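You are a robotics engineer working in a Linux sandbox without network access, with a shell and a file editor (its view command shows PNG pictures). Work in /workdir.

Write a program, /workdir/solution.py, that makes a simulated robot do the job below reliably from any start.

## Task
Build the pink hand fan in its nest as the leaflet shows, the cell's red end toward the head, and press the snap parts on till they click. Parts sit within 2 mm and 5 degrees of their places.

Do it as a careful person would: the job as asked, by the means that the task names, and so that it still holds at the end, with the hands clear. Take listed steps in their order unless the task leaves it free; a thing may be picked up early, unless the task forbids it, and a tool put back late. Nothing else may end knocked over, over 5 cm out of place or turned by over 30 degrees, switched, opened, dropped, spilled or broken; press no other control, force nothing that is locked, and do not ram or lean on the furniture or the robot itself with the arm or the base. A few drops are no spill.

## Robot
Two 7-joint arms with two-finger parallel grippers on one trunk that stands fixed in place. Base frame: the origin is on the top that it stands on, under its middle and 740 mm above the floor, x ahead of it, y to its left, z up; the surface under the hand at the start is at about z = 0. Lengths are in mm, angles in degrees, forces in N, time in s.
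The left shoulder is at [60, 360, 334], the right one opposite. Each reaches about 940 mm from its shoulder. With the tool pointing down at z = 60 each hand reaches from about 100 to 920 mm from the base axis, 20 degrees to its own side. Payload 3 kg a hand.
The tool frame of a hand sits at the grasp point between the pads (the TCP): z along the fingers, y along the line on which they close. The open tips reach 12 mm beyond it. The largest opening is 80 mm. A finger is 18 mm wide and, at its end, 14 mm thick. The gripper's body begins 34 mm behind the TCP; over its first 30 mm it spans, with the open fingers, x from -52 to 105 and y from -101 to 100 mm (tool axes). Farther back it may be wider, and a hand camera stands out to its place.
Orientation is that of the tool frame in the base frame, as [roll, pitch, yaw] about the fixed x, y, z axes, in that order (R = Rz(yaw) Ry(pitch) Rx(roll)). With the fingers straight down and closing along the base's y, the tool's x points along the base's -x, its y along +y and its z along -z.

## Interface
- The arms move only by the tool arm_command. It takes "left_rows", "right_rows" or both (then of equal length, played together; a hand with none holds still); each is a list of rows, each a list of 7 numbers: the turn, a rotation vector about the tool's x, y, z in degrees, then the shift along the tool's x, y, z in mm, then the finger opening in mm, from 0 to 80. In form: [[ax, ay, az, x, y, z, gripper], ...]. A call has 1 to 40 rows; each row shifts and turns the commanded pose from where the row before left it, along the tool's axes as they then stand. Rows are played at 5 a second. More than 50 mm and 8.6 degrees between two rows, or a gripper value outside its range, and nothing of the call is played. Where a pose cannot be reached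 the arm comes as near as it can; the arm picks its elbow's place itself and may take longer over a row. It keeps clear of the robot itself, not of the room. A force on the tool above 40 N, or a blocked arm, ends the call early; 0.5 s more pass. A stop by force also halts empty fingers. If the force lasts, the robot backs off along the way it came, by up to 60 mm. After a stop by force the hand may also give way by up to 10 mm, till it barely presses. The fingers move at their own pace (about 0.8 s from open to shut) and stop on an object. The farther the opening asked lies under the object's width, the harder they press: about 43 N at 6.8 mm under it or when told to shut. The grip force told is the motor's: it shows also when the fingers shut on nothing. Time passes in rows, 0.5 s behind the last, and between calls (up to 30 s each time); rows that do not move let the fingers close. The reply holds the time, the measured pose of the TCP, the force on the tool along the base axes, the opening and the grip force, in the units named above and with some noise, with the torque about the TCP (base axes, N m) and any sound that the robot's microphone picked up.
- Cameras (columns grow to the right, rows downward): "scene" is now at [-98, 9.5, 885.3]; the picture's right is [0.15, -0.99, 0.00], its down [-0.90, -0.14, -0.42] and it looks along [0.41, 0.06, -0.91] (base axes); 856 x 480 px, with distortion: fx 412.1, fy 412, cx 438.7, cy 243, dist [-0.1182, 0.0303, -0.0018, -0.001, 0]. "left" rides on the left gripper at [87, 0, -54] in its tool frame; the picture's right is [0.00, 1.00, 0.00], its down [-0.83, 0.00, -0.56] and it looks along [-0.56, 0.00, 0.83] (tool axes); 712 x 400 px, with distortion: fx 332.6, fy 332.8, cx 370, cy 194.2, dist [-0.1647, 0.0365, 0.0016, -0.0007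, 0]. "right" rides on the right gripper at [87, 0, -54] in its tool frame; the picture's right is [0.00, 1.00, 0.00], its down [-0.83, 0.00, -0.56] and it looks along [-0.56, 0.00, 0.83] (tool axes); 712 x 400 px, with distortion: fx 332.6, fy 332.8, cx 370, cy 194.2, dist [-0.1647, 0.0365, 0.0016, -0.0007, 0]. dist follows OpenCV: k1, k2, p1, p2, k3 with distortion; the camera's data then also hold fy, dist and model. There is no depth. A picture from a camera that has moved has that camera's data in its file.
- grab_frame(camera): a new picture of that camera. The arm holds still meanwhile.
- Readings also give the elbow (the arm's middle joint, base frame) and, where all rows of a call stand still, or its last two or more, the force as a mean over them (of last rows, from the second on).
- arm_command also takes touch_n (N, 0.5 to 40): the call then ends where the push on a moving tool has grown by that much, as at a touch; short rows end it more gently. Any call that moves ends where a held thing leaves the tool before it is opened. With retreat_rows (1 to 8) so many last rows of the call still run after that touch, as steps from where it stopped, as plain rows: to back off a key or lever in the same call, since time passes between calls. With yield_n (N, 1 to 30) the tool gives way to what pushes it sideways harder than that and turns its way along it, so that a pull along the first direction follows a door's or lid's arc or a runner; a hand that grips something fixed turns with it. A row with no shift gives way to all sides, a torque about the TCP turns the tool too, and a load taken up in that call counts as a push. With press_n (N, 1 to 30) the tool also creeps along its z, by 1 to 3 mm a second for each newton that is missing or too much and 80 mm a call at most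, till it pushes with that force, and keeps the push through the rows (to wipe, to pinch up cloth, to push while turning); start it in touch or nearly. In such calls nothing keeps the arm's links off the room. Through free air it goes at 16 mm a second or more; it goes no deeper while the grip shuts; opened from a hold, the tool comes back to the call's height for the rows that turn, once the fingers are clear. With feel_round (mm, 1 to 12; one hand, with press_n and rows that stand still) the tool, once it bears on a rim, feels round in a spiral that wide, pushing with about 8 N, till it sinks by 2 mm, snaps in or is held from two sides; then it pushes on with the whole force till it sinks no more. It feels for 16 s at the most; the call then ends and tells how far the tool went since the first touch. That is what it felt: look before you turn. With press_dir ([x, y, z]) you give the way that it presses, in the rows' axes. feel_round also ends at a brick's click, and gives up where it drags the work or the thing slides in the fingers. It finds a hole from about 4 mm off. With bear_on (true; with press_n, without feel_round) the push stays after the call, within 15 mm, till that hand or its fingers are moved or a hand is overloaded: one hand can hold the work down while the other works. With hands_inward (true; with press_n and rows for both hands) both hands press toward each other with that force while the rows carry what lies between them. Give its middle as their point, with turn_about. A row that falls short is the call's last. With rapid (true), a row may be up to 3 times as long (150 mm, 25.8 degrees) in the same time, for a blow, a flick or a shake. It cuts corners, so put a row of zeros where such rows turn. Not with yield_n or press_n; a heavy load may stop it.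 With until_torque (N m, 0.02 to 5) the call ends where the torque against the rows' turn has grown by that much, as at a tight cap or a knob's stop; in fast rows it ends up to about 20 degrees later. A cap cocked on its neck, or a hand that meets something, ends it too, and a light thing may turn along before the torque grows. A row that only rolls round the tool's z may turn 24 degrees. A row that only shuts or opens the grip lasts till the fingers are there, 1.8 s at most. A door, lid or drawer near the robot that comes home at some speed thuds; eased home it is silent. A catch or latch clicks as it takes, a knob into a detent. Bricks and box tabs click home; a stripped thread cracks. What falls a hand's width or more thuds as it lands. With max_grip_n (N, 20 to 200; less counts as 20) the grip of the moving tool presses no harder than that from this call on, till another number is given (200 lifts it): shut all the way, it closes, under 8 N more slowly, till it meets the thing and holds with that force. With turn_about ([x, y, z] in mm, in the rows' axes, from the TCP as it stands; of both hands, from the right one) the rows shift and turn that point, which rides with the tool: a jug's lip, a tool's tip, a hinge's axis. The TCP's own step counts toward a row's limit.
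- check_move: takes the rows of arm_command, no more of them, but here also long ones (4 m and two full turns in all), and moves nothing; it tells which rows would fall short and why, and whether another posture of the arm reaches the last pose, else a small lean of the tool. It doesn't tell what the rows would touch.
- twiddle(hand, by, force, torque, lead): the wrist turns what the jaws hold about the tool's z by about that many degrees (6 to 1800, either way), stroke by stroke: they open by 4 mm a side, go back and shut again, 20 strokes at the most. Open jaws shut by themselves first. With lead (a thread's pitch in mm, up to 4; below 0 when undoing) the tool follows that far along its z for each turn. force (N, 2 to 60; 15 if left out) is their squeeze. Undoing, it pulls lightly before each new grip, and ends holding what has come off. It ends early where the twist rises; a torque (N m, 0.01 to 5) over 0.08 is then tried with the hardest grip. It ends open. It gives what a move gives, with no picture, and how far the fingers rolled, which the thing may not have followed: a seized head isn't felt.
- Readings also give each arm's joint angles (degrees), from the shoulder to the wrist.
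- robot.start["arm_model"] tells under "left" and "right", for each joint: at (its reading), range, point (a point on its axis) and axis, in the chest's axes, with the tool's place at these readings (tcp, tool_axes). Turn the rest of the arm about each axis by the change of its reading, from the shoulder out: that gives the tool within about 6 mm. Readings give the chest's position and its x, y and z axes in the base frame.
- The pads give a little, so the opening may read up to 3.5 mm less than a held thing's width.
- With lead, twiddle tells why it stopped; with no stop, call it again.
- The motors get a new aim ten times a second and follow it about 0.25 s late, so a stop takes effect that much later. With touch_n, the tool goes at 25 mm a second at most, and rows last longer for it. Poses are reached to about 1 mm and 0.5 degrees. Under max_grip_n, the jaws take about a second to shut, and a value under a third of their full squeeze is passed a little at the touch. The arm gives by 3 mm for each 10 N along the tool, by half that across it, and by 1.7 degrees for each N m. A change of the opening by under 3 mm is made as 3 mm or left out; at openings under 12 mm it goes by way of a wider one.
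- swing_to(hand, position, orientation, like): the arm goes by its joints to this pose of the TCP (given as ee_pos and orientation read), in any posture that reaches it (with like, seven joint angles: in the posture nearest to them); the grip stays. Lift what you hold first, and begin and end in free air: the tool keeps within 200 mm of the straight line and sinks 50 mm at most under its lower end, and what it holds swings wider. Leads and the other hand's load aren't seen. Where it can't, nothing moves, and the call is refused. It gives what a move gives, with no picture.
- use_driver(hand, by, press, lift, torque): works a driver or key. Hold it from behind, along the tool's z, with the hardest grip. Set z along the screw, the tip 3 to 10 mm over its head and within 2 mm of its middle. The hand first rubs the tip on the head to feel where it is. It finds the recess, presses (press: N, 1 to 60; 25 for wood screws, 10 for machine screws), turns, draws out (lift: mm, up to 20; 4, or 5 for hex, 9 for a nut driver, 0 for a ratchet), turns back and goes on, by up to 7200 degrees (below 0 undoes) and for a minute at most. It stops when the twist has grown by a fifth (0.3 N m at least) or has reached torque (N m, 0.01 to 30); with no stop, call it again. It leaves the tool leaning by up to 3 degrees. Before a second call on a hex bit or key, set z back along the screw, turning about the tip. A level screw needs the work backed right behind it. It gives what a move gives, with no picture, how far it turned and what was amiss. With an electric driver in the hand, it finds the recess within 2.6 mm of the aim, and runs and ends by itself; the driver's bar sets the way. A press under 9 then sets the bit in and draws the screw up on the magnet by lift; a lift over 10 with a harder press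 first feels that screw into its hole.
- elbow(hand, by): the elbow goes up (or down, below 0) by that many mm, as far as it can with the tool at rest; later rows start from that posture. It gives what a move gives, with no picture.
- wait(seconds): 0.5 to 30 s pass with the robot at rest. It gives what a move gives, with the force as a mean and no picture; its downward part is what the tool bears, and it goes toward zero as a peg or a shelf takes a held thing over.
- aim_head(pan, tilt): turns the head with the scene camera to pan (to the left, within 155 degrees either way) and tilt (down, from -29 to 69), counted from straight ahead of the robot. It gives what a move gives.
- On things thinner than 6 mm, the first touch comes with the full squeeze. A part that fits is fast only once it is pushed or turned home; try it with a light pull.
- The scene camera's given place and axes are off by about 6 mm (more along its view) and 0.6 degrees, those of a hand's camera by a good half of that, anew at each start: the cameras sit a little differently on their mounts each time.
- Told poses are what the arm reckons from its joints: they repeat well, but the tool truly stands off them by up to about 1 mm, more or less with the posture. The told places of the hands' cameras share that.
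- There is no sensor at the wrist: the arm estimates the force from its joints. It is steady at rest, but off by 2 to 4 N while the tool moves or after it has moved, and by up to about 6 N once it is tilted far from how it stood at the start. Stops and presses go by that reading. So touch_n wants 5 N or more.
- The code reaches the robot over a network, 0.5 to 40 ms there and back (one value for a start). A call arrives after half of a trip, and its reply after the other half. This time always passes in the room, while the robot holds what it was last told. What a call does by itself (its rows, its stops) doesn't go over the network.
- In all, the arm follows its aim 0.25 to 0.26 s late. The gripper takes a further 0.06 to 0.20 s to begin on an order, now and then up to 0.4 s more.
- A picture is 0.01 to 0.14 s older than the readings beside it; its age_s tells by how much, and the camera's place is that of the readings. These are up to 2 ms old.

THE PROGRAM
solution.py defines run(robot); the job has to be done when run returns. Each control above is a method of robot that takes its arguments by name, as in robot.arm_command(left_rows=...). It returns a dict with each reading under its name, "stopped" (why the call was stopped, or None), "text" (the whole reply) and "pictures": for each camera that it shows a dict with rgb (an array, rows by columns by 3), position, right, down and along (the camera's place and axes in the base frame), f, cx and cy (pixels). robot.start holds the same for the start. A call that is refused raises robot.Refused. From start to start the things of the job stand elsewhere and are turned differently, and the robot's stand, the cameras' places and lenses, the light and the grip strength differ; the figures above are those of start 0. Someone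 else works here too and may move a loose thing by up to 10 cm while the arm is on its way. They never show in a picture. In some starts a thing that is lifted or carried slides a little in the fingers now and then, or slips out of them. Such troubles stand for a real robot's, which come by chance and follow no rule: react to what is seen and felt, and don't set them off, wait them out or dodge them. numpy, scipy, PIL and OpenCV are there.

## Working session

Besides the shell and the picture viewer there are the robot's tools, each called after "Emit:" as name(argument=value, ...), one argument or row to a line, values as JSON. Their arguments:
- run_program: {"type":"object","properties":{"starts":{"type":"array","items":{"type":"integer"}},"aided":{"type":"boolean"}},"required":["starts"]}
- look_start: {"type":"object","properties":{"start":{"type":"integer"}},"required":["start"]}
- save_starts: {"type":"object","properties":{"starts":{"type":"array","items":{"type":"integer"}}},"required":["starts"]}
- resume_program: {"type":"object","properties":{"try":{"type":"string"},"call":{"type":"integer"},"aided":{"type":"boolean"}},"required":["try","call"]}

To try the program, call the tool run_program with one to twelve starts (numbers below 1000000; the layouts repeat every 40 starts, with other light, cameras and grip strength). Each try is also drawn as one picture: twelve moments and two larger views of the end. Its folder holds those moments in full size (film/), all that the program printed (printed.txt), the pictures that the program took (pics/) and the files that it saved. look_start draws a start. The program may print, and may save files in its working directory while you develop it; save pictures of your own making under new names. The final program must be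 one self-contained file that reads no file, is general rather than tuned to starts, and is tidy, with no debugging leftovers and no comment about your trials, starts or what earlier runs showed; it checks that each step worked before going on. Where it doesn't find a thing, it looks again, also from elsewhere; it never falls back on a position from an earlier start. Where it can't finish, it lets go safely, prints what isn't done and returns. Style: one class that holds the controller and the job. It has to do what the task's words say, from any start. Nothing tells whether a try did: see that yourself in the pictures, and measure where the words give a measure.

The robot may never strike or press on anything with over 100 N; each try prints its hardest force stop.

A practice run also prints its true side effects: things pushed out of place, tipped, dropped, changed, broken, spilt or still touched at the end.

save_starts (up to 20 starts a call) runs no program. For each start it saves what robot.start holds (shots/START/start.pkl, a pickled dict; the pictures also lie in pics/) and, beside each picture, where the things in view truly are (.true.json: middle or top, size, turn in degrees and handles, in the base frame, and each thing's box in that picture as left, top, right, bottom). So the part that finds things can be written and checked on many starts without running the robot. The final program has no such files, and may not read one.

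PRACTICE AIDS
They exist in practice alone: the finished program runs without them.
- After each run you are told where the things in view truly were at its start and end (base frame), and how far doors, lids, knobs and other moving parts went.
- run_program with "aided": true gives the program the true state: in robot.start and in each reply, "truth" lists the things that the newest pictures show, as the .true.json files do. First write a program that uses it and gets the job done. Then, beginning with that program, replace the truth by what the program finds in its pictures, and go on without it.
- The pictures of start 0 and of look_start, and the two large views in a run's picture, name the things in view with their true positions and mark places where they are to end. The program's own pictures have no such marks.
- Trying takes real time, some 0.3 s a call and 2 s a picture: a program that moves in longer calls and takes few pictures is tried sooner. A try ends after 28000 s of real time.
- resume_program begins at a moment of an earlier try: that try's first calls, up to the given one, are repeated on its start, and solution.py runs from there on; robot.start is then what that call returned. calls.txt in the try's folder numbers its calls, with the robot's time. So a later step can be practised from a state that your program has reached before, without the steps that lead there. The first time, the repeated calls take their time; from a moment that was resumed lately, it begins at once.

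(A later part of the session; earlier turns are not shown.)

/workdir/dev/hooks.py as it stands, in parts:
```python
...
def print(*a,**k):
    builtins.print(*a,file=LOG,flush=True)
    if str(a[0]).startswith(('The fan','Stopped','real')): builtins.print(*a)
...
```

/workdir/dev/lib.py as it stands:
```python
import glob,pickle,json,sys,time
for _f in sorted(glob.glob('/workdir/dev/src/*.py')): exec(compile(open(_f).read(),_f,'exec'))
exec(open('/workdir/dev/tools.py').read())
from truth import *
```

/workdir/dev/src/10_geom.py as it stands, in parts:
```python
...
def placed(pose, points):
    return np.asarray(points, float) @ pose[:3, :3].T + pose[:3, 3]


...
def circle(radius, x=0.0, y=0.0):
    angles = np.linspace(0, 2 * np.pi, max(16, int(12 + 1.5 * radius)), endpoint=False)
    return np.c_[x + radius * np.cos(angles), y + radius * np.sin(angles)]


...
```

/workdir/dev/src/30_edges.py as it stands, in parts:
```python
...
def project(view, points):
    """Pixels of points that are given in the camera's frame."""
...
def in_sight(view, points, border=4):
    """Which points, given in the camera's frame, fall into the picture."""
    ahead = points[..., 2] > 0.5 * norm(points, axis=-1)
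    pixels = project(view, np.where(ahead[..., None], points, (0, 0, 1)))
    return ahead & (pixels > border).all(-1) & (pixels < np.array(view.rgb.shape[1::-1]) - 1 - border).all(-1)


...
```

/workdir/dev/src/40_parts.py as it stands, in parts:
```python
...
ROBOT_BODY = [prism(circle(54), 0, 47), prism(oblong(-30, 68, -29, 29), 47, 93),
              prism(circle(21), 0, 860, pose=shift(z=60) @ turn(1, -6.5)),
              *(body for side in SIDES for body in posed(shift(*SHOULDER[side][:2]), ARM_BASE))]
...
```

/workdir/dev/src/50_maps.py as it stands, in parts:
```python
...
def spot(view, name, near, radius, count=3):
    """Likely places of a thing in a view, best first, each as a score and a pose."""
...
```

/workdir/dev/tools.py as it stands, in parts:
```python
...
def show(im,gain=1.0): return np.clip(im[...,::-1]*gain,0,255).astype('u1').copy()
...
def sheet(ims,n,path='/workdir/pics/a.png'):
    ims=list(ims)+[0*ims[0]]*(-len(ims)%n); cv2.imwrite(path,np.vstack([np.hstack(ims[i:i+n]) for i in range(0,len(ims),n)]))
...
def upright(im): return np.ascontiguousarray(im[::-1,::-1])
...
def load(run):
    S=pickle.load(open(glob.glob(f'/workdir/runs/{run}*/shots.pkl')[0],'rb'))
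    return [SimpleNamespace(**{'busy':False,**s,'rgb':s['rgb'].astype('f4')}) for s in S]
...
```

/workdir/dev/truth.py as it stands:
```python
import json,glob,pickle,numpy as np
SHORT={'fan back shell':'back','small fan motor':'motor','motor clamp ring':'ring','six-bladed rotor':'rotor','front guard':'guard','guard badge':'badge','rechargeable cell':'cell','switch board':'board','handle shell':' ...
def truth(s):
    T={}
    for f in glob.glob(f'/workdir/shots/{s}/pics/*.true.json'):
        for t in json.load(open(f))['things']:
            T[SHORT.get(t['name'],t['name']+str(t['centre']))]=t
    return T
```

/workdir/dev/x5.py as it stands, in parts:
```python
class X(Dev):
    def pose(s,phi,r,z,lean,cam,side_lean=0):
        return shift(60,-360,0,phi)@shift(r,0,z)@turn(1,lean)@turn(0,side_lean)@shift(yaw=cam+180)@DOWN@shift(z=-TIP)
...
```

Emit:
run_program(
  starts=[81,86,90,101,107,108,110,111,113,114,116,119],
  aided=true,
)

```text
start 81: the program ran to its end; ended at 660 s after 468 calls; force stops 0; side effects: none; picture: runs/025_start81/film.png
truly, at the start (base frame, mm): fan back shell middle [292.0, 597.0, 10.0], turned 92.0 degrees; small fan motor middle [201.0, 20.0, 13.0], turned 104.0 degrees; switch board middle [189.0, 495.0, 10.0], turned -96.0 degrees; motor clamp ring middle [413.0, 218.0, 5.0], turned 90.0 degrees; six-bladed rotor middle [386.0, 119.0, 7.0], turned -103.0 degrees; front guard middle [422.0, 842.0, 16.0], turned -20.0 degrees; guard badge middle [58.0, 188.0, 5.0], turned -56.0 degrees; rechargeable cell middle [436.0, 282.0, 9.0], turned 45.0 degrees; handle shell middle [156.0, 733.0, 9.0], turned -35.0 degrees; push button middle [160.0, 157.0, 5.0], turned -120.0 degrees; unfinished fan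 middle [381.0, -63.0, 34.0], turned -93.0 degrees; unfinished fan middle [466.0, -148.0, 34.0], turned -87.0 degrees; unfinished fan middle [466.0, -228.0, 34.0], turned -92.0 degrees; hand fan leaflet middle [594.0, 402.0, 133.0], turned -89.0 degrees; unfinished fan middle [291.0, -149.0, 34.0], turned -85.0 degrees
truly, at the end (base frame, mm): fan back shell middle [354.0, 430.0, 20.0], turned -90.0 degrees; switch board middle [342.0, 430.0, 34.0], turned -90.0 degrees; motor clamp ring middle [414.0, 430.0, 24.0], turned 131.0 degrees; six-bladed rotor middle [414.0, 430.0, 37.0], turned -30.0 degrees; front guard middle [414.0, 430.0, 40.0], turned -80.0 degrees; guard badge middle [414.0, 430.0, 53.0], turned 149.0 degrees; handle shell middle [305.0, 430.0, 29.0], turned -90.0 degrees; push button middle [346.0, 430.0, 43.0], turned -39.0 degrees
The fan is built.
real 678 cpu 108

start 86: the program ran to its end; ended at 572 s after 424 calls; force stops 0; side effects: none; picture: runs/025_start86/film.png
truly, at the start (base frame, mm): fan back shell middle [244.0, 68.0, 10.0], turned -63.0 degrees; small fan motor middle [97.0, -104.0, 13.0], turned -176.0 degrees; switch board middle [286.0, -319.0, 10.0], turned 119.0 degrees; motor clamp ring middle [391.0, -281.0, 5.0], turned 158.0 degrees; six-bladed rotor middle [322.0, -397.0, 7.0], turned -91.0 degrees; front guard middle [345.0, 330.0, 16.0], turned 65.0 degrees; guard badge middle [536.0, -385.0, 5.0], turned -79.0 degrees; handle shell middle [284.0, 209.0, 9.0], turned -89.0 degrees; push button middle [89.0, -238.0, 5.0], turned 168.0 degrees; hand fan leaflet middle [550.0, -62.0, 133.0], turned -89.0 degrees; unfinished fan middle [331.0, -563.0, 34.0], turned -93.0 degrees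; unfinished fan middle [416.0, -647.0, 34.0], turned -87.0 degrees; unfinished fan middle [416.0, -728.0, 34.0], turned -92.0 degrees; unfinished fan middle [241.0, -649.0, 34.0], turned -85.0 degrees; unfinished fan middle [241.0, -722.0, 34.0], turned -94.0 degrees; cell rest middle [238.0, -235.0, 9.0], turned -90.0 degrees
truly, at the end (base frame, mm): fan back shell middle [303.0, -70.0, 20.0], turned -90.0 degrees; six-bladed rotor middle [363.0, -71.0, 37.0], turned 90.0 degrees; front guard middle [363.0, -71.0, 40.0], turned 25.0 degrees; guard badge middle [363.0, -71.0, 53.0], turned -119.0 degrees; handle shell middle [255.0, -70.0, 29.0], turned -90.0 degrees; push button middle [89.0, -238.0, 5.0], turned 168.0 degrees
Stopped: the push button was not found or can't be reached. Not fitted: push button.
real 575 cpu 70

start 90: the program ran to its end; ended at 619 s after 500 calls; force stops 0; side effects: none; picture: runs/025_start90/film.png
truly, at the start (base frame, mm): fan back shell middle [307.0, 236.0, 10.0], turned -82.0 degrees; small fan motor middle [357.0, -206.0, 13.0], turned -144.0 degrees; switch board middle [307.0, -262.0, 10.0], turned -88.0 degrees; motor clamp ring middle [392.0, -24.0, 5.0], turned -104.0 degrees; six-bladed rotor middle [42.0, -204.0, 7.0], turned -46.0 degrees; front guard middle [373.0, 409.0, 16.0], turned -30.0 degrees; guard badge middle [113.0, 25.0, 5.0], turned -159.0 degrees; rechargeable cell middle [361.0, -87.0, 9.0], turned -43.0 degrees; handle shell middle [27.0, 206.0, 9.0], turned 10.0 degrees; push button middle [381.0, -279.0, 5.0], turned 60.0 degrees; hand fan leaflet middle [556.0, 70.0, 133.0], turned -88.0 degrees; cell rest middle [238.0, -85.0, 9.0], turned -90.0 degrees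; unfinished fan middle [331.0, -413.0, 34.0], turned -93.0 degrees
truly, at the end (base frame, mm): fan back shell middle [304.0, 79.0, 20.0], turned -90.0 degrees; switch board middle [292.0, 80.0, 34.0], turned -89.0 degrees; six-bladed rotor middle [363.0, 79.0, 37.0], turned 30.0 degrees; front guard middle [364.0, 79.0, 40.0], turned -70.0 degrees; guard badge middle [364.0, 79.0, 53.0], turned 127.0 degrees; rechargeable cell middle [238.0, 80.0, 24.0], turned -91.0 degrees; handle shell middle [255.0, 80.0, 29.0], turned -90.0 degrees; push button middle [296.0, 80.0, 43.0], turned 120.0 degrees
The fan is built.
real 657 cpu 88

start 101: the program ran to its end; ended at 662 s after 498 calls; force stops 0; side effects: none; picture: runs/025_start101/film.png
truly, at the start (base frame, mm): fan back shell middle [313.0, 530.0, 10.0], turned -92.0 degrees; small fan motor middle [340.0, 49.0, 13.0], turned 12.0 degrees; switch board middle [280.0, 408.0, 17.0], turned 138.0 degrees; motor clamp ring middle [63.0, 83.0, 5.0], turned 58.0 degrees; six-bladed rotor middle [566.0, 45.0, 7.0], turned 160.0 degrees; front guard middle [449.0, 702.0, 16.0], turned -92.0 degrees; guard badge middle [123.0, 170.0, 5.0], turned -30.0 degrees; push button middle [133.0, 70.0, 5.0], turned -47.0 degrees; hand fan leaflet middle [618.0, 351.0, 133.0], turned -89.0 degrees; unfinished fan middle [381.0, -163.0, 34.0], turned -93.0 degrees; cell rest middle [288.0, 165.0, 9.0], turned -90.0 degrees; unfinished fan middle [466.0, -247.0, 34.0], turned -87.0 degrees
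truly, at the end (base frame, mm): fan back shell middle [354.0, 331.0, 20.0], turned -90.0 degrees; six-bladed rotor middle [414.0, 331.0, 37.0], turned -148.0 degrees; front guard middle [414.0, 331.0, 40.0], turned -132.0 degrees; guard badge middle [414.0, 331.0, 53.0], turned -110.0 degrees; rechargeable cell middle [288.0, 331.0, 24.0], turned -89.0 degrees; handle shell middle [305.0, 331.0, 29.0], turned -90.0 degrees; push button middle [346.0, 332.0, 43.0], turned -127.0 degrees
The fan is built.
real 679 cpu 82

start 107: the program ran to its end; ended at 692 s after 503 calls; force stops 0; side effects: none; picture: runs/025_start107/film.png
truly, at the start (base frame, mm): fan back shell middle [336.0, 606.0, 10.0], turned 82.0 degrees; switch board middle [262.0, 237.0, 14.0], turned 73.0 degrees; motor clamp ring middle [355.0, 16.0, 5.0], turned -71.0 degrees; six-bladed rotor middle [556.0, 118.0, 7.0], turned -12.0 degrees; front guard middle [508.0, 816.0, 16.0], turned 53.0 degrees; guard badge middle [166.0, 140.0, 5.0], turned 108.0 degrees; rechargeable cell middle [339.0, 379.0, 19.0], turned -176.0 degrees; push button middle [347.0, 247.0, 5.0], turned -170.0 degrees; unfinished fan middle [381.0, -63.0, 34.0], turned -93.0 degrees; unfinished fan middle [466.0, -148.0, 34.0], turned -87.0 degrees; hand fan leaflet middle [627.0, 430.0, 133.0], turned -90.0 degrees; unfinished fan middle [466.0, -228.0, 34.0], turned -92.0 degrees; unfinished fan middle [291.0, -149.0, 34.0], turned -85.0 degrees
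truly, at the end (base frame, mm): fan back shell middle [353.0, 430.0, 20.0], turned -90.0 degrees; switch board middle [341.0, 429.0, 34.0], turned -90.0 degrees; motor clamp ring middle [413.0, 429.0, 24.0], turned 9.0 degrees; six-bladed rotor middle [413.0, 429.0, 37.0], turned 33.0 degrees; front guard middle [413.0, 429.0, 40.0], turned 13.0 degrees; guard badge middle [413.0, 429.0, 53.0], turned 68.0 degrees; handle shell middle [305.0, 430.0, 29.0], turned -90.0 degrees; push button middle [345.0, 429.0, 43.0], turned 50.0 degrees
The fan is built.
real 670 cpu 91

start 108: the program ran to its end; ended at 570 s after 471 calls; force stops 2, the hardest at 46 N; side effects: none; picture: runs/025_start108/film.png
truly, at the start (base frame, mm): fan back shell middle [359.0, 306.0, 10.0], turned -175.0 degrees; small fan motor middle [389.0, -145.0, 13.0], turned -129.0 degrees; switch board middle [388.0, 30.0, 20.0], turned -29.0 degrees; motor clamp ring middle [131.0, 18.0, 5.0], turned 164.0 degrees; six-bladed rotor middle [301.0, -313.0, 7.0], turned -87.0 degrees; front guard middle [493.0, 377.0, 16.0], turned 74.0 degrees; guard badge middle [394.0, -82.0, 5.0], turned -180.0 degrees; rechargeable cell middle [109.0, -257.0, 9.0], turned -90.0 degrees; handle shell middle [152.0, 233.0, 9.0], turned 26.0 degrees; push button middle [460.0, -148.0, 5.0], turned -3.0 degrees; hand fan leaflet middle [627.0, 30.0, 133.0], turned -90.0 degrees; unfinished fan middle [381.0, -463.0, 34.0], turned -93.0 degrees
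truly, at the end (base frame, mm): fan back shell middle [354.0, 30.0, 20.0], turned -90.0 degrees; switch board middle [342.0, 31.0, 34.0], turned -90.0 degrees; six-bladed rotor middle [413.0, 30.0, 37.0], turned -28.0 degrees; front guard middle [414.0, 30.0, 40.0], turned 54.0 degrees; guard badge middle [414.0, 30.0, 53.0], turned -100.0 degrees; rechargeable cell middle [288.0, 30.0, 24.0], turned -91.0 degrees; handle shell middle [305.0, 30.0, 29.0], turned -90.0 degrees; push button middle [346.0, 31.0, 43.0], turned 15.0 degrees
The fan is built.
real 610 cpu 67

start 110: the program ran to its end; ended at 384 s after 209 calls; force stops 0; side effects: none; picture: runs/025_start110/film.png
truly, at the start (base frame, mm): fan back shell middle [313.0, 295.0, 10.0], turned -90.0 degrees; switch board middle [267.0, -243.0, 10.0], turned -28.0 degrees; motor clamp ring middle [367.0, -191.0, 5.0], turned 55.0 degrees; six-bladed rotor middle [219.0, -269.0, 7.0], turned -67.0 degrees; front guard middle [320.0, 547.0, 16.0], turned 104.0 degrees; guard badge middle [154.0, 39.0, 5.0], turned -160.0 degrees; rechargeable cell middle [453.0, 3.0, 9.0], turned 148.0 degrees; handle shell middle [290.0, 402.0, 9.0], turned -75.0 degrees; push button middle [431.0, -67.0, 5.0], turned -94.0 degrees; hand fan leaflet middle [617.0, 89.0, 133.0], turned -88.0 degrees; cell rest middle [288.0, -35.0, 9.0], turned -90.0 degrees; unfinished fan middle [381.0, -363.0, 34.0], turned -93.0 degrees
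truly, at the end (base frame, mm): fan back shell middle [353.0, 130.0, 20.0], turned -90.0 degrees; switch board middle [267.0, -243.0, 10.0], turned -28.0 degrees; motor clamp ring middle [367.0, -191.0, 5.0], turned 55.0 degrees; six-bladed rotor middle [219.0, -269.0, 7.0], turned -67.0 degrees; front guard middle [320.0, 547.0, 16.0], turned 104.0 degrees; guard badge middle [154.0, 39.0, 5.0], turned -160.0 degrees; rechargeable cell middle [416.0, 1.0, 9.0], turned 135.0 degrees; handle shell middle [290.0, 402.0, 9.0], turned -75.0 degrees; push button middle [431.0, -67.0, 5.0], turned -94.0 degrees
Stopped: the motor was not found or can't be reached. Not fitted: motor, clamp ring, rotor, front guard, badge, cell, switch board, handle shell, push button.
real 410 cpu 83

start 111: the program ran to its end; ended at 517 s after 417 calls; force stops 0; side effects: none; picture: runs/025_start111/film.png
truly, at the start (base frame, mm): fan back shell middle [235.0, 191.0, 10.0], turned 78.0 degrees; small fan motor middle [394.0, -91.0, 13.0], turned 146.0 degrees; switch board middle [378.0, -273.0, 10.0], turned 130.0 degrees; motor clamp ring middle [98.0, -179.0, 5.0], turned 162.0 degrees; six-bladed rotor middle [439.0, -297.0, 7.0], turned -18.0 degrees; front guard middle [609.0, 357.0, 16.0], turned -163.0 degrees; guard badge middle [231.0, -308.0, 5.0], turned 144.0 degrees; rechargeable cell middle [294.0, -278.0, 9.0], turned -177.0 degrees; handle shell middle [327.0, 316.0, 9.0], turned 83.0 degrees; push button middle [161.0, -169.0, 5.0], turned 5.0 degrees; hand fan leaflet middle [627.0, 30.0, 133.0], turned -90.0 degrees; unfinished fan middle [381.0, -463.0, 34.0], turned -93.0 degrees; unfinished fan middle [466.0, -548.0, 34.0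], turned -87.0 degrees; unfinished fan middle [466.0, -628.0, 34.0], turned -92.0 degrees; unfinished fan middle [291.0, -549.0, 34.0], turned -85.0 degrees; unfinished fan middle [291.0, -622.0, 34.0], turned -94.0 degrees
truly, at the end (base frame, mm): fan back shell middle [354.0, 30.0, 20.0], turned -90.0 degrees; switch board middle [342.0, 30.0, 34.0], turned -90.0 degrees; motor clamp ring middle [414.0, 30.0, 24.0], turned -103.0 degrees; six-bladed rotor middle [414.0, 30.0, 37.0], turned -22.0 degrees; front guard middle [414.0, 30.0, 40.0], turned -123.0 degrees; guard badge middle [414.0, 30.0, 53.0], turned -95.0 degrees; handle shell middle [305.0, 30.0, 29.0], turned -90.0 degrees; push button middle [346.0, 30.0, 43.0], turned 76.0 degrees
The fan is built.
real 570 cpu 63

start 113: the program ran to its end; ended at 375 s after 283 calls; force stops 0; side effects: none; picture: runs/025_start113/film.png
truly, at the start (base frame, mm): fan back shell middle [122.0, 91.0, 10.0], turned -2.0 degrees; small fan motor middle [278.0, 46.0, 13.0], turned -86.0 degrees; switch board middle [322.0, -434.0, 10.0], turned -174.0 degrees; motor clamp ring middle [396.0, -232.0, 5.0], turned 19.0 degrees; six-bladed rotor middle [528.0, -384.0, 7.0], turned -106.0 degrees; front guard middle [404.0, 88.0, 16.0], turned -87.0 degrees; guard badge middle [477.0, -231.0, 5.0], turned -108.0 degrees; rechargeable cell middle [210.0, -264.0, 14.0], turned -5.0 degrees; handle shell middle [309.0, 168.0, 9.0], turned -9.0 degrees; push button middle [378.0, -311.0, 5.0], turned -58.0 degrees; hand fan leaflet middle [627.0, -70.0, 133.0], turned -90.0 degrees; unfinished fan middle [381.0, -563.0, 34.0], turned -93.0 degrees; unfinished fan middle [291.0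, -649.0, 34.0], turned -85.0 degrees; unfinished fan middle [466.0, -647.0, 34.0], turned -87.0 degrees; unfinished fan middle [291.0, -722.0, 34.0], turned -94.0 degrees; unfinished fan middle [466.0, -728.0, 34.0], turned -92.0 degrees
truly, at the end (base frame, mm): fan back shell middle [354.0, -70.0, 20.0], turned -90.0 degrees; switch board middle [372.0, -518.0, 10.0], turned -154.0 degrees; six-bladed rotor middle [414.0, -71.0, 37.0], turned -30.0 degrees; front guard middle [414.0, -71.0, 40.0], turned -127.0 degrees; guard badge middle [414.0, -71.0, 53.0], turned -109.0 degrees; rechargeable cell middle [210.0, -264.0, 14.0], turned -5.0 degrees; handle shell middle [309.0, 168.0, 9.0], turned -9.0 degrees; push button middle [378.0, -311.0, 5.0], turned -58.0 degrees
Stopped: the cell was not found or can't be reached. Not fitted: cell, switch board, handle shell, push button.
real 467 cpu 70

start 114: the program ran to its end; ended at 549 s after 440 calls; force stops 0; side effects: none; picture: runs/025_start114/film.png
truly, at the start (base frame, mm): fan back shell middle [349.0, 191.0, 10.0], turned -88.0 degrees; small fan motor middle [487.0, -73.0, 13.0], turned -18.0 degrees; switch board middle [254.0, -203.0, 10.0], turned -115.0 degrees; motor clamp ring middle [193.0, -208.0, 5.0], turned -95.0 degrees; six-bladed rotor middle [236.0, -307.0, 7.0], turned 156.0 degrees; front guard middle [478.0, 345.0, 16.0], turned -69.0 degrees; guard badge middle [163.0, -2.0, 5.0], turned -107.0 degrees; rechargeable cell middle [436.0, 85.0, 19.0], turned 171.0 degrees; handle shell middle [242.0, 359.0, 9.0], turned 60.0 degrees; push button middle [414.0, -367.0, 5.0], turned 18.0 degrees; hand fan leaflet middle [627.0, 30.0, 133.0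], turned -90.0 degrees; cell rest middle [288.0, -135.0, 9.0], turned -90.0 degrees; unfinished fan middle [381.0, -463.0, 34.0], turned -93.0 degrees
truly, at the end (base frame, mm): fan back shell middle [352.0, 30.0, 20.0], turned -90.0 degrees; six-bladed rotor middle [412.0, 30.0, 37.0], turned -88.0 degrees; front guard middle [412.0, 30.0, 40.0], turned -89.0 degrees; guard badge middle [412.0, 30.0, 53.0], turned -68.0 degrees; rechargeable cell middle [286.0, 30.0, 24.0], turned -90.0 degrees; handle shell middle [304.0, 30.0, 29.0], turned -90.0 degrees; push button middle [346.0, 30.0, 42.0], turned 78.0 degrees
The fan is built.
real 603 cpu 71

start 116: the program ran to its end; ended at 586 s after 457 calls; force stops 1, the hardest at 40 N; side effects: none; picture: runs/025_start116/film.png
truly, at the start (base frame, mm): fan back shell middle [358.0, 110.0, 10.0], turned -86.0 degrees; small fan motor middle [215.0, -374.0, 13.0], turned -65.0 degrees; switch board middle [199.0, 17.0, 10.0], turned -47.0 degrees; motor clamp ring middle [199.0, -253.0, 5.0], turned -32.0 degrees; six-bladed rotor middle [345.0, -397.0, 7.0], turned 35.0 degrees; front guard middle [457.0, 242.0, 16.0], turned 92.0 degrees; guard badge middle [157.0, -85.0, 5.0], turned 171.0 degrees; rechargeable cell middle [108.0, -136.0, 9.0], turned -176.0 degrees; handle shell middle [314.0, 274.0, 9.0], turned -144.0 degrees; push button middle [403.0, -191.0, 5.0], turned -97.0 degrees; hand fan leaflet middle [615.0, -77.0, 133.0], turned -90.0 degrees; cell rest middle [288.0, -185.0, 9.0], turned -90.0 degrees; unfinished fan middle [381.0, -513.0, 34.0], turned -93.0 degrees; unfinished fan middle [466.0, -597.0, 34.0], turned -87.0 degrees
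truly, at the end (base frame, mm): fan back shell middle [353.0, -20.0, 20.0], turned -90.0 degrees; switch board middle [341.0, -20.0, 34.0], turned -91.0 degrees; six-bladed rotor middle [412.0, -20.0, 37.0], turned -90.0 degrees; front guard middle [413.0, -20.0, 40.0], turned 112.0 degrees; guard badge middle [413.0, -20.0, 53.0], turned 170.0 degrees; rechargeable cell middle [287.0, -20.0, 24.0], turned -90.0 degrees; handle shell middle [304.0, -20.0, 29.0], turned -90.0 degrees; push button middle [345.0, -20.0, 43.0], turned 103.0 degrees
The fan is built.
real 608 cpu 76

start 119: the program ran to its end; ended at 1009 s after 809 calls; force stops 0; side effects: none; picture: runs/025_start119/film.png
truly, at the start (base frame, mm): fan back shell middle [345.0, 166.0, 10.0], turned 61.0 degrees; small fan motor middle [104.0, -165.0, 13.0], turned 103.0 degrees; switch board middle [223.0, -266.0, 10.0], turned 60.0 degrees; motor clamp ring middle [440.0, -322.0, 5.0], turned -118.0 degrees; six-bladed rotor middle [321.0, -325.0, 7.0], turned -176.0 degrees; front guard middle [298.0, 348.0, 16.0], turned -36.0 degrees; guard badge middle [13.0, -206.0, 5.0], turned 162.0 degrees; rechargeable cell middle [345.0, -208.0, 9.0], turned 133.0 degrees; handle shell middle [59.0, 130.0, 9.0], turned 61.0 degrees; push button middle [139.0, 15.0, 5.0], turned 139.0 degrees; hand fan leaflet middle [577.0, -20.0, 133.0], turned -90.0 degrees; unfinished fan middle [331.0, -513.0, 34.0], turned -93.0 degrees; unfinished fan middle [416.0, -597.0, 34.0], turned -87.0 degrees; unfinished fan middle [241.0, -599.0, 34.0], turned -85.0 degrees; unfinished fan middle [416.0, -678.0, 34.0], turned -92.0 degrees; unfinished fan middle [241.0, -672.0, 34.0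], turned -94.0 degrees
truly, at the end (base frame, mm): fan back shell middle [304.0, -20.0, 20.0], turned -90.0 degrees; switch board middle [296.0, -23.0, 34.0], turned 2.0 degrees; six-bladed rotor middle [364.0, -19.0, 37.0], turned -148.0 degrees; front guard middle [364.0, -19.0, 40.0], turned -135.0 degrees; guard badge middle [364.0, -19.0, 53.0], turned 102.0 degrees; rechargeable cell middle [238.0, -20.0, 24.0], turned -89.0 degrees; handle shell middle [311.0, 130.0, 9.0], turned -90.0 degrees; push button middle [213.0, 105.0, 5.0], turned 114.0 degrees
Stopped: the handle shell would not go into its place. Not fitted: handle shell, push button.
real 1070 cpu 148
```

```bash
cd /workdir; dev/tl 025 86 "===== push" 20; dev/tl 025 110 "===== motor" 12;  dev/tl 025 113 "survey" 14; dev/tl 025 113 "===== cell" 30; dev/tl 025 119 "move aside switch" 6;  dev/tl 025 119 "===== switch" 40
```

```text
===== push button 365 504.9
 search push button
survey 368 rest(239,-234)
  route right [ 315. -470.  194.] None 0 1.5
 search -> False
Stopped: the push button was not found or can't be reached. Not fitted: push button.
real 575 cpu 70
===== motor 101 161.0
 search motor
survey 104 guard(321,546) rotor(217,-266) badge(153,40) shell(291,402) rest(287,-34) ring(367,-190) button(431,-66) cell(415,2) board(269,-238)
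 search -> True
 grip motor ('left', 552, 'aside', 39, -13, 28, '', '', [74, 14, 2, 147, 40, 40, 27]) 4.7
 unsure motor False
 search motor
survey 122 guard(321,546) rotor(217,-266) badge(153,40) shell(291,402) rest(287,-34) ring(367,-190) button(431,-66) cell(417,2) board(269,-238)
 search -> True
 grip motor ('left', 552, 'aside', 39, -13, 28, '', '', [74, 14, 2, 147, 40, 40, 27]) 4.4
 unsure motor False
 search motor
survey 38 shell(126,151) guard(406,87) rotor(528,-383) badge(478,-231) shell(312,169) rest(214,-235) ring(398,-231) motor(280,47) button(378,-311) cell(212,-267) board(32
 handy? motor [280.  47.] 0 ('right', 81, np.True_)
--- move aside cell {'only_if_askew': True}
 grip cell None 1.1
 fit cell [ 210.07 -265.75    3.3 ] 86 tilt 1 0.97 105
 grip cell None 0.7
 fit cell [ 210.12 -266.18    3.12] 86 tilt 0 0.97 105
 grip cell None 0.7
 fit cell [ 210.16 -265.94    3.43] 86 tilt 1 0.95 103
 grip cell None 0.8
--- move aside switch board {'only_if_askew': True}
 grip switch board ('right', 216, 'aside', 27, -83, 0, '', '', [-40, 18, 31, 148, 151, -19, -79]) 0.1
 fit switch board [ 318.15 -547.85   -0.  ] -160 tilt 0 0.23 13
 fit switch board [ 350.31 -533.56    7.49] 30 tilt 18 0.21 12
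===== cell 257 352.0
 grip cell None 1.4
 fit cell [ 210.2  -265.71    3.18] 86 tilt 1 1.0 108
 grip cell None 0.8
 fit cell [ 210.14 -267.99    0.  ] 86 tilt 0 0.86 93
 grip cell None 1.2
 fit cell [ 210.2  -265.92    3.15] 86 tilt 1 0.94 101
 grip cell None 0.8
Stopped: the cell was not found or can't be reached. Not fitted: cell, switch board, handle shell, push button.
real 467 cpu 70
--- move aside switch board {'only_if_askew': True}
 grip switch board ('left', 61, 'aside', 27, -123, 0, '', '', [60, 40, 17, 104, -17, 38, -37]) 1.8
 fit switch board [ 219.43 -263.97   -0.  ] 60 tilt 0 0.75 48
 grip switch board ('left', 51, 'aside', 27, -120, 0, '', '', [59, 40, 17, 105, -18, 38, -33]) 0.1
 handy? push button [141.  16.] 0 None
--- move aside push button {}
===== switch board 372 562.6
 grip switch board ('left', 173, 'direct', 27, -120, 0, '', '', [59, 40, 17, 105, -18, 38, -33]) 0.1
 fit switch board [ 219.66 -264.03    0.  ] -120 tilt 0 0.64 43
 unsure switch board True
 grip switch board ('left', 85, 'direct', 27, -120, 0, '', '', [59, 40, 18, 105, -18, 38, -33]) 0.1
 fit switch board [ 219.7  -263.87   -0.  ] -121 tilt 0 0.62 42
 grip switch board ('left', 86, 'direct', 27, -121, 0, '', '', [61, 40, 16, 105, -16, 38, -35]) 0.1
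 fit switch board [ 219.29 -264.08    0.  ] 60 tilt 0 0.73 45
 grip switch board ('left', 137, 'direct', 27, -120, 0, '', '', [60, 40, 17, 105, -18, 38, -33]) 0.1
 gripped [-0.03 -0.11 -0.05  0.  ] ('TRUE', [0.3, 4.0, 5.2], 0, 90)
 take True 392 11.2 27.2
 slide True [ 0.  0. -0.] [0.78 0.78 0.78 0.78] ('TRUE', [1.0, 3.8, 4.9], 0, 90)
 fan [-0.    0.14  0.37  0.02] [-0.23  0.25 -0.05]
 lower -0.5 [[0.3, -0.3, 0.6], [0.1, 0.1, -0.1], [0.6, 0.1, 2.5]] [0.2 1.5 8. ] 400
 press False -0.6/13 -0.6/15 -0.5/3 [0.44 0.2 ]
 insert True ([295.0, -23.0, 34.0], [23.0, 44.0], 0.0, 3)
===== handle shell 405 601.2
 grip handle shell ('right', 600, 'aside', 49, -30, 16, '', '', [86, 21, 0, 134, 29, 32, 89]) 3.0
 fit handle shell [ 59.65 129.42  -0.  ] 151 tilt 0 0.7 63
 grip handle shell ('right', 547, 'aside', 49, -29, 16, '', '', [85, 21, 1, 134, 29, 32, 89]) 3.0
 take True 419 34.2 27.5
 handy? handle shell [313. 130.] 180 ('right', 109, np.True_)
 lower 0.1 [[0.2, 0.1, 0.0], [-0.0, -0.1, 0.0], [0.5, 0.8, 8.1]] [-0.2 -1.9  1.1] 425
 aside handle shell True [313.66 130.41 179.84]
 grip handle shell ('right', 101, 'direct', 49, 180, 0, '', '', [62, 27, 0, 126, 0, 27, -117]) 0.2
 fit handle shell [313.54 130.86   0.01] -180 tilt 0 0.81 73
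 grip handle shell ('right', 88, 'direct', 49, -180, 0, '', '', [62, 27, 1, 126, -1, 27, -117]) 0.2
 gripped [ 0.51  0.09 -0.24 -0.07] ('TRUE', [-0.0, -0.3, 7.2], 0, 0)
 take True 440 33.5 28.3
 slide True [-0.  0.  0.] [0.68 0.68 0.68 0.68] ('TRUE', [0.0, 0.8, 7.2], 0, 0)
 fan [ 0.27 -0.06  0.05  0.02] [-0.43  0.15 -0.08]
 lower 3.9 [[0.2, -0.3, 0.3], [0.2, -0.4, -0.2], [-0.0, -0.7, 6.9]] [-0.3 -1.1  0.1] 449
 slide True [-0.  0.  0.] [0.67 0.67 0.67 0.67] ('TRUE', [0.1, 1.0, 7.1], 1, 0)
 fan [ 0.31 -0.41  0.02 -0.02] [-0.22  0.31 -0.06]
 lower 4.1 [[-0.5, -0.1, 0.4], [-0.1, 0.1, -0.3], [-0.5, 0.2, 7.1]] [-0.4 -1.7  1.9] 458
 slide True [-0.  0.  0.] [0.65 0.65 0.65 0.65] ('TRUE', [0.4, 0.4, 7.5], 0, 0)
 fan [ 0.27 -0.11  0.05  0.02] [-0.1   0.19 -0.12]
 lower 3.9 [[-0.0, -0.8, -0.2], [-0.2, -0.1, 0.2], [-0.2, -0.1, 6.9]] [ 0.1 -1.5  0.4] 467
  FEEL None
 press False 1.8/10 1.8/17 1.7/14 1.7/17 1.6/22 1.6/31 1.7/2 [-1.24 -0.98]
```

```bash
cd /workdir/dev; python - <<'E'
from lib import *
ims=[]
S=load('025_start119'); V=[v for v in S if v.tag=='hover switch board']
for v in V[:3]:
    p=project(v,placed(inv(v.pose),(223,-266,5))).astype(int); c=show(v.rgb,1.3)[max(0,p[1]-70):p[1]+70,p[0]-70:p[0]+70]; ims.append(cv2.resize(upright(c),(400,400),interpolation=cv2.INTER_CUBIC))
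S=load('025_start113'); V=[v for v in S if v.tag=='hover cell']
for v in V[:1]:
    p=project(v,placed(inv(v.pose),(210,-250,5))).astype(int); c=show(v.rgb,1.1)[max(0,p[1]-120):p[1]+120,p[0]-120:p[0]+120]; ims.append(cv2.resize(upright(c),(400,400),interpolation=cv2.INTER_CUBIC))
S=load('025_start86'); V=[v for v in S if v.camera=='scene']
v=V[0]; p=project(v,placed(inv(v.pose),(89,-238,5))).astype(int); c=show(v.rgb,1.1)[max(0,p[1]-60):p[1]+60,p[0]-60:p[0]+60]; ims.append(cv2.resize(c,(400,400),interpolation=cv2.INTER_CUBIC))
for i,v in enumerate(S):
    if v.tag=='scene' and v.camera!='scene' or 'push' in v.tag:
        q=placed(inv(v.pose),(89,-238,5))
        if in_sight(v,q,10): print(i,v.tag,project(v,q),norm(q),[(round(float(s),2),p[:2,3]) for s,p in spot(v,'push button',(89,-238,0),30,1)]); last=v
v=last; p=project(v,placed(inv(v.pose),(89,-238,5))).astype(int); c=show(v.rgb,1.1)[max(0,p[1]-60):p[1]+60,max(0,p[0]-60):p[0]+60]; ims.append(cv2.resize(c,(400,400),interpolation=cv2.INTER_CUBIC))
v=V[0]; print([(round(float(s),2),p[:2,3]) for s,p in spot(v,'push button',(89,-238,0),30,1)])
sheet(ims,3)
E
```

```text
34 scene [608.75 328.3 ] 568.9974197242069 [(0.29, array([  87., -236.]))]
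35 scene [152.55 375.54] 327.97791811932564 [(0.17, array([  87., -236.]))]
36 scene [152.27 380.82] 338.2714562012437 [(0.14, array([  85., -234.]))]
49 scene [609.47 328.  ] 568.8527781141812 [(0.28, array([  87., -236.]))]
50 scene [215.98 208.46] 335.8091228727371 [(0.37, array([  87., -240.]))]
[(0.46, array([  85., -230.]))]
```

View /workdir/pics/a.png

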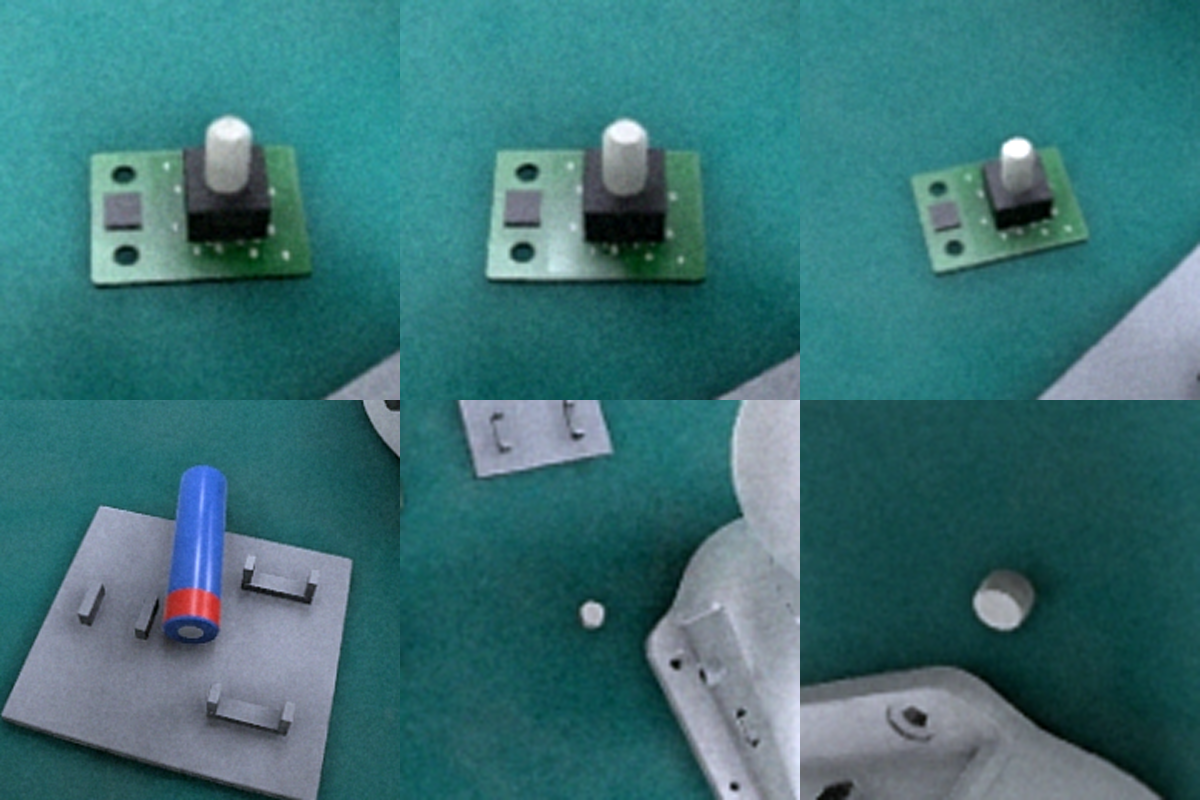

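```bash
cd /workdir/dev; python - <<'E'
from lib import *
S=load('024_start70'); ims=[]
def wire(v,im):
    for b in ROBOT_BODY[:3]:
        C=b.corners; n=len(C)//2
        for i in range(n):
            for a,c in ((C[i],C[(i+1)%n]),(C[n+i],C[n+(i+1)%n]))+(((C[i],C[n+i]),) if n==4 else ()):
                P=placed(inv(v.pose),np.linspace(a,c,30)); ok=in_sight(v,P,0)
                for p in project(v,P[ok]): cv2.circle(im,(int(p[0]),int(p[1])),1,(0,255,255),-1)
    p=project(v,placed(inv(v.pose),(80,-14,14))); cv2.circle(im,(int(p[0]),int(p[1])),6,(0,0,255),1)
    return upright(im)
ims=[wire(S[20],show(S[20].rgb,1.2)),cv2.resize(wire(S[19],show(S[19].rgb,1.5))[30:230,180:536],(712,400),interpolation=cv2.INTER_CUBIC)]
T=load('025_start119')+load('025_start90')+load('024_start72')
def sc(v):
    q=placed(inv(v.pose),(40,0,80)); return norm(q) if v.camera!='scene' and in_sight(v,q,60) and abs(v.pose[1,3])>90 else 1e9
for v in sorted(T,key=sc)[:4:2]: ims.append(wire(v,show(v.rgb,1.5))); print(v.pose[:3,3])
sheet(ims,2)
E
```

```text
[169.  -29.4 216.1]
[229.35  71.5  145.65]
```

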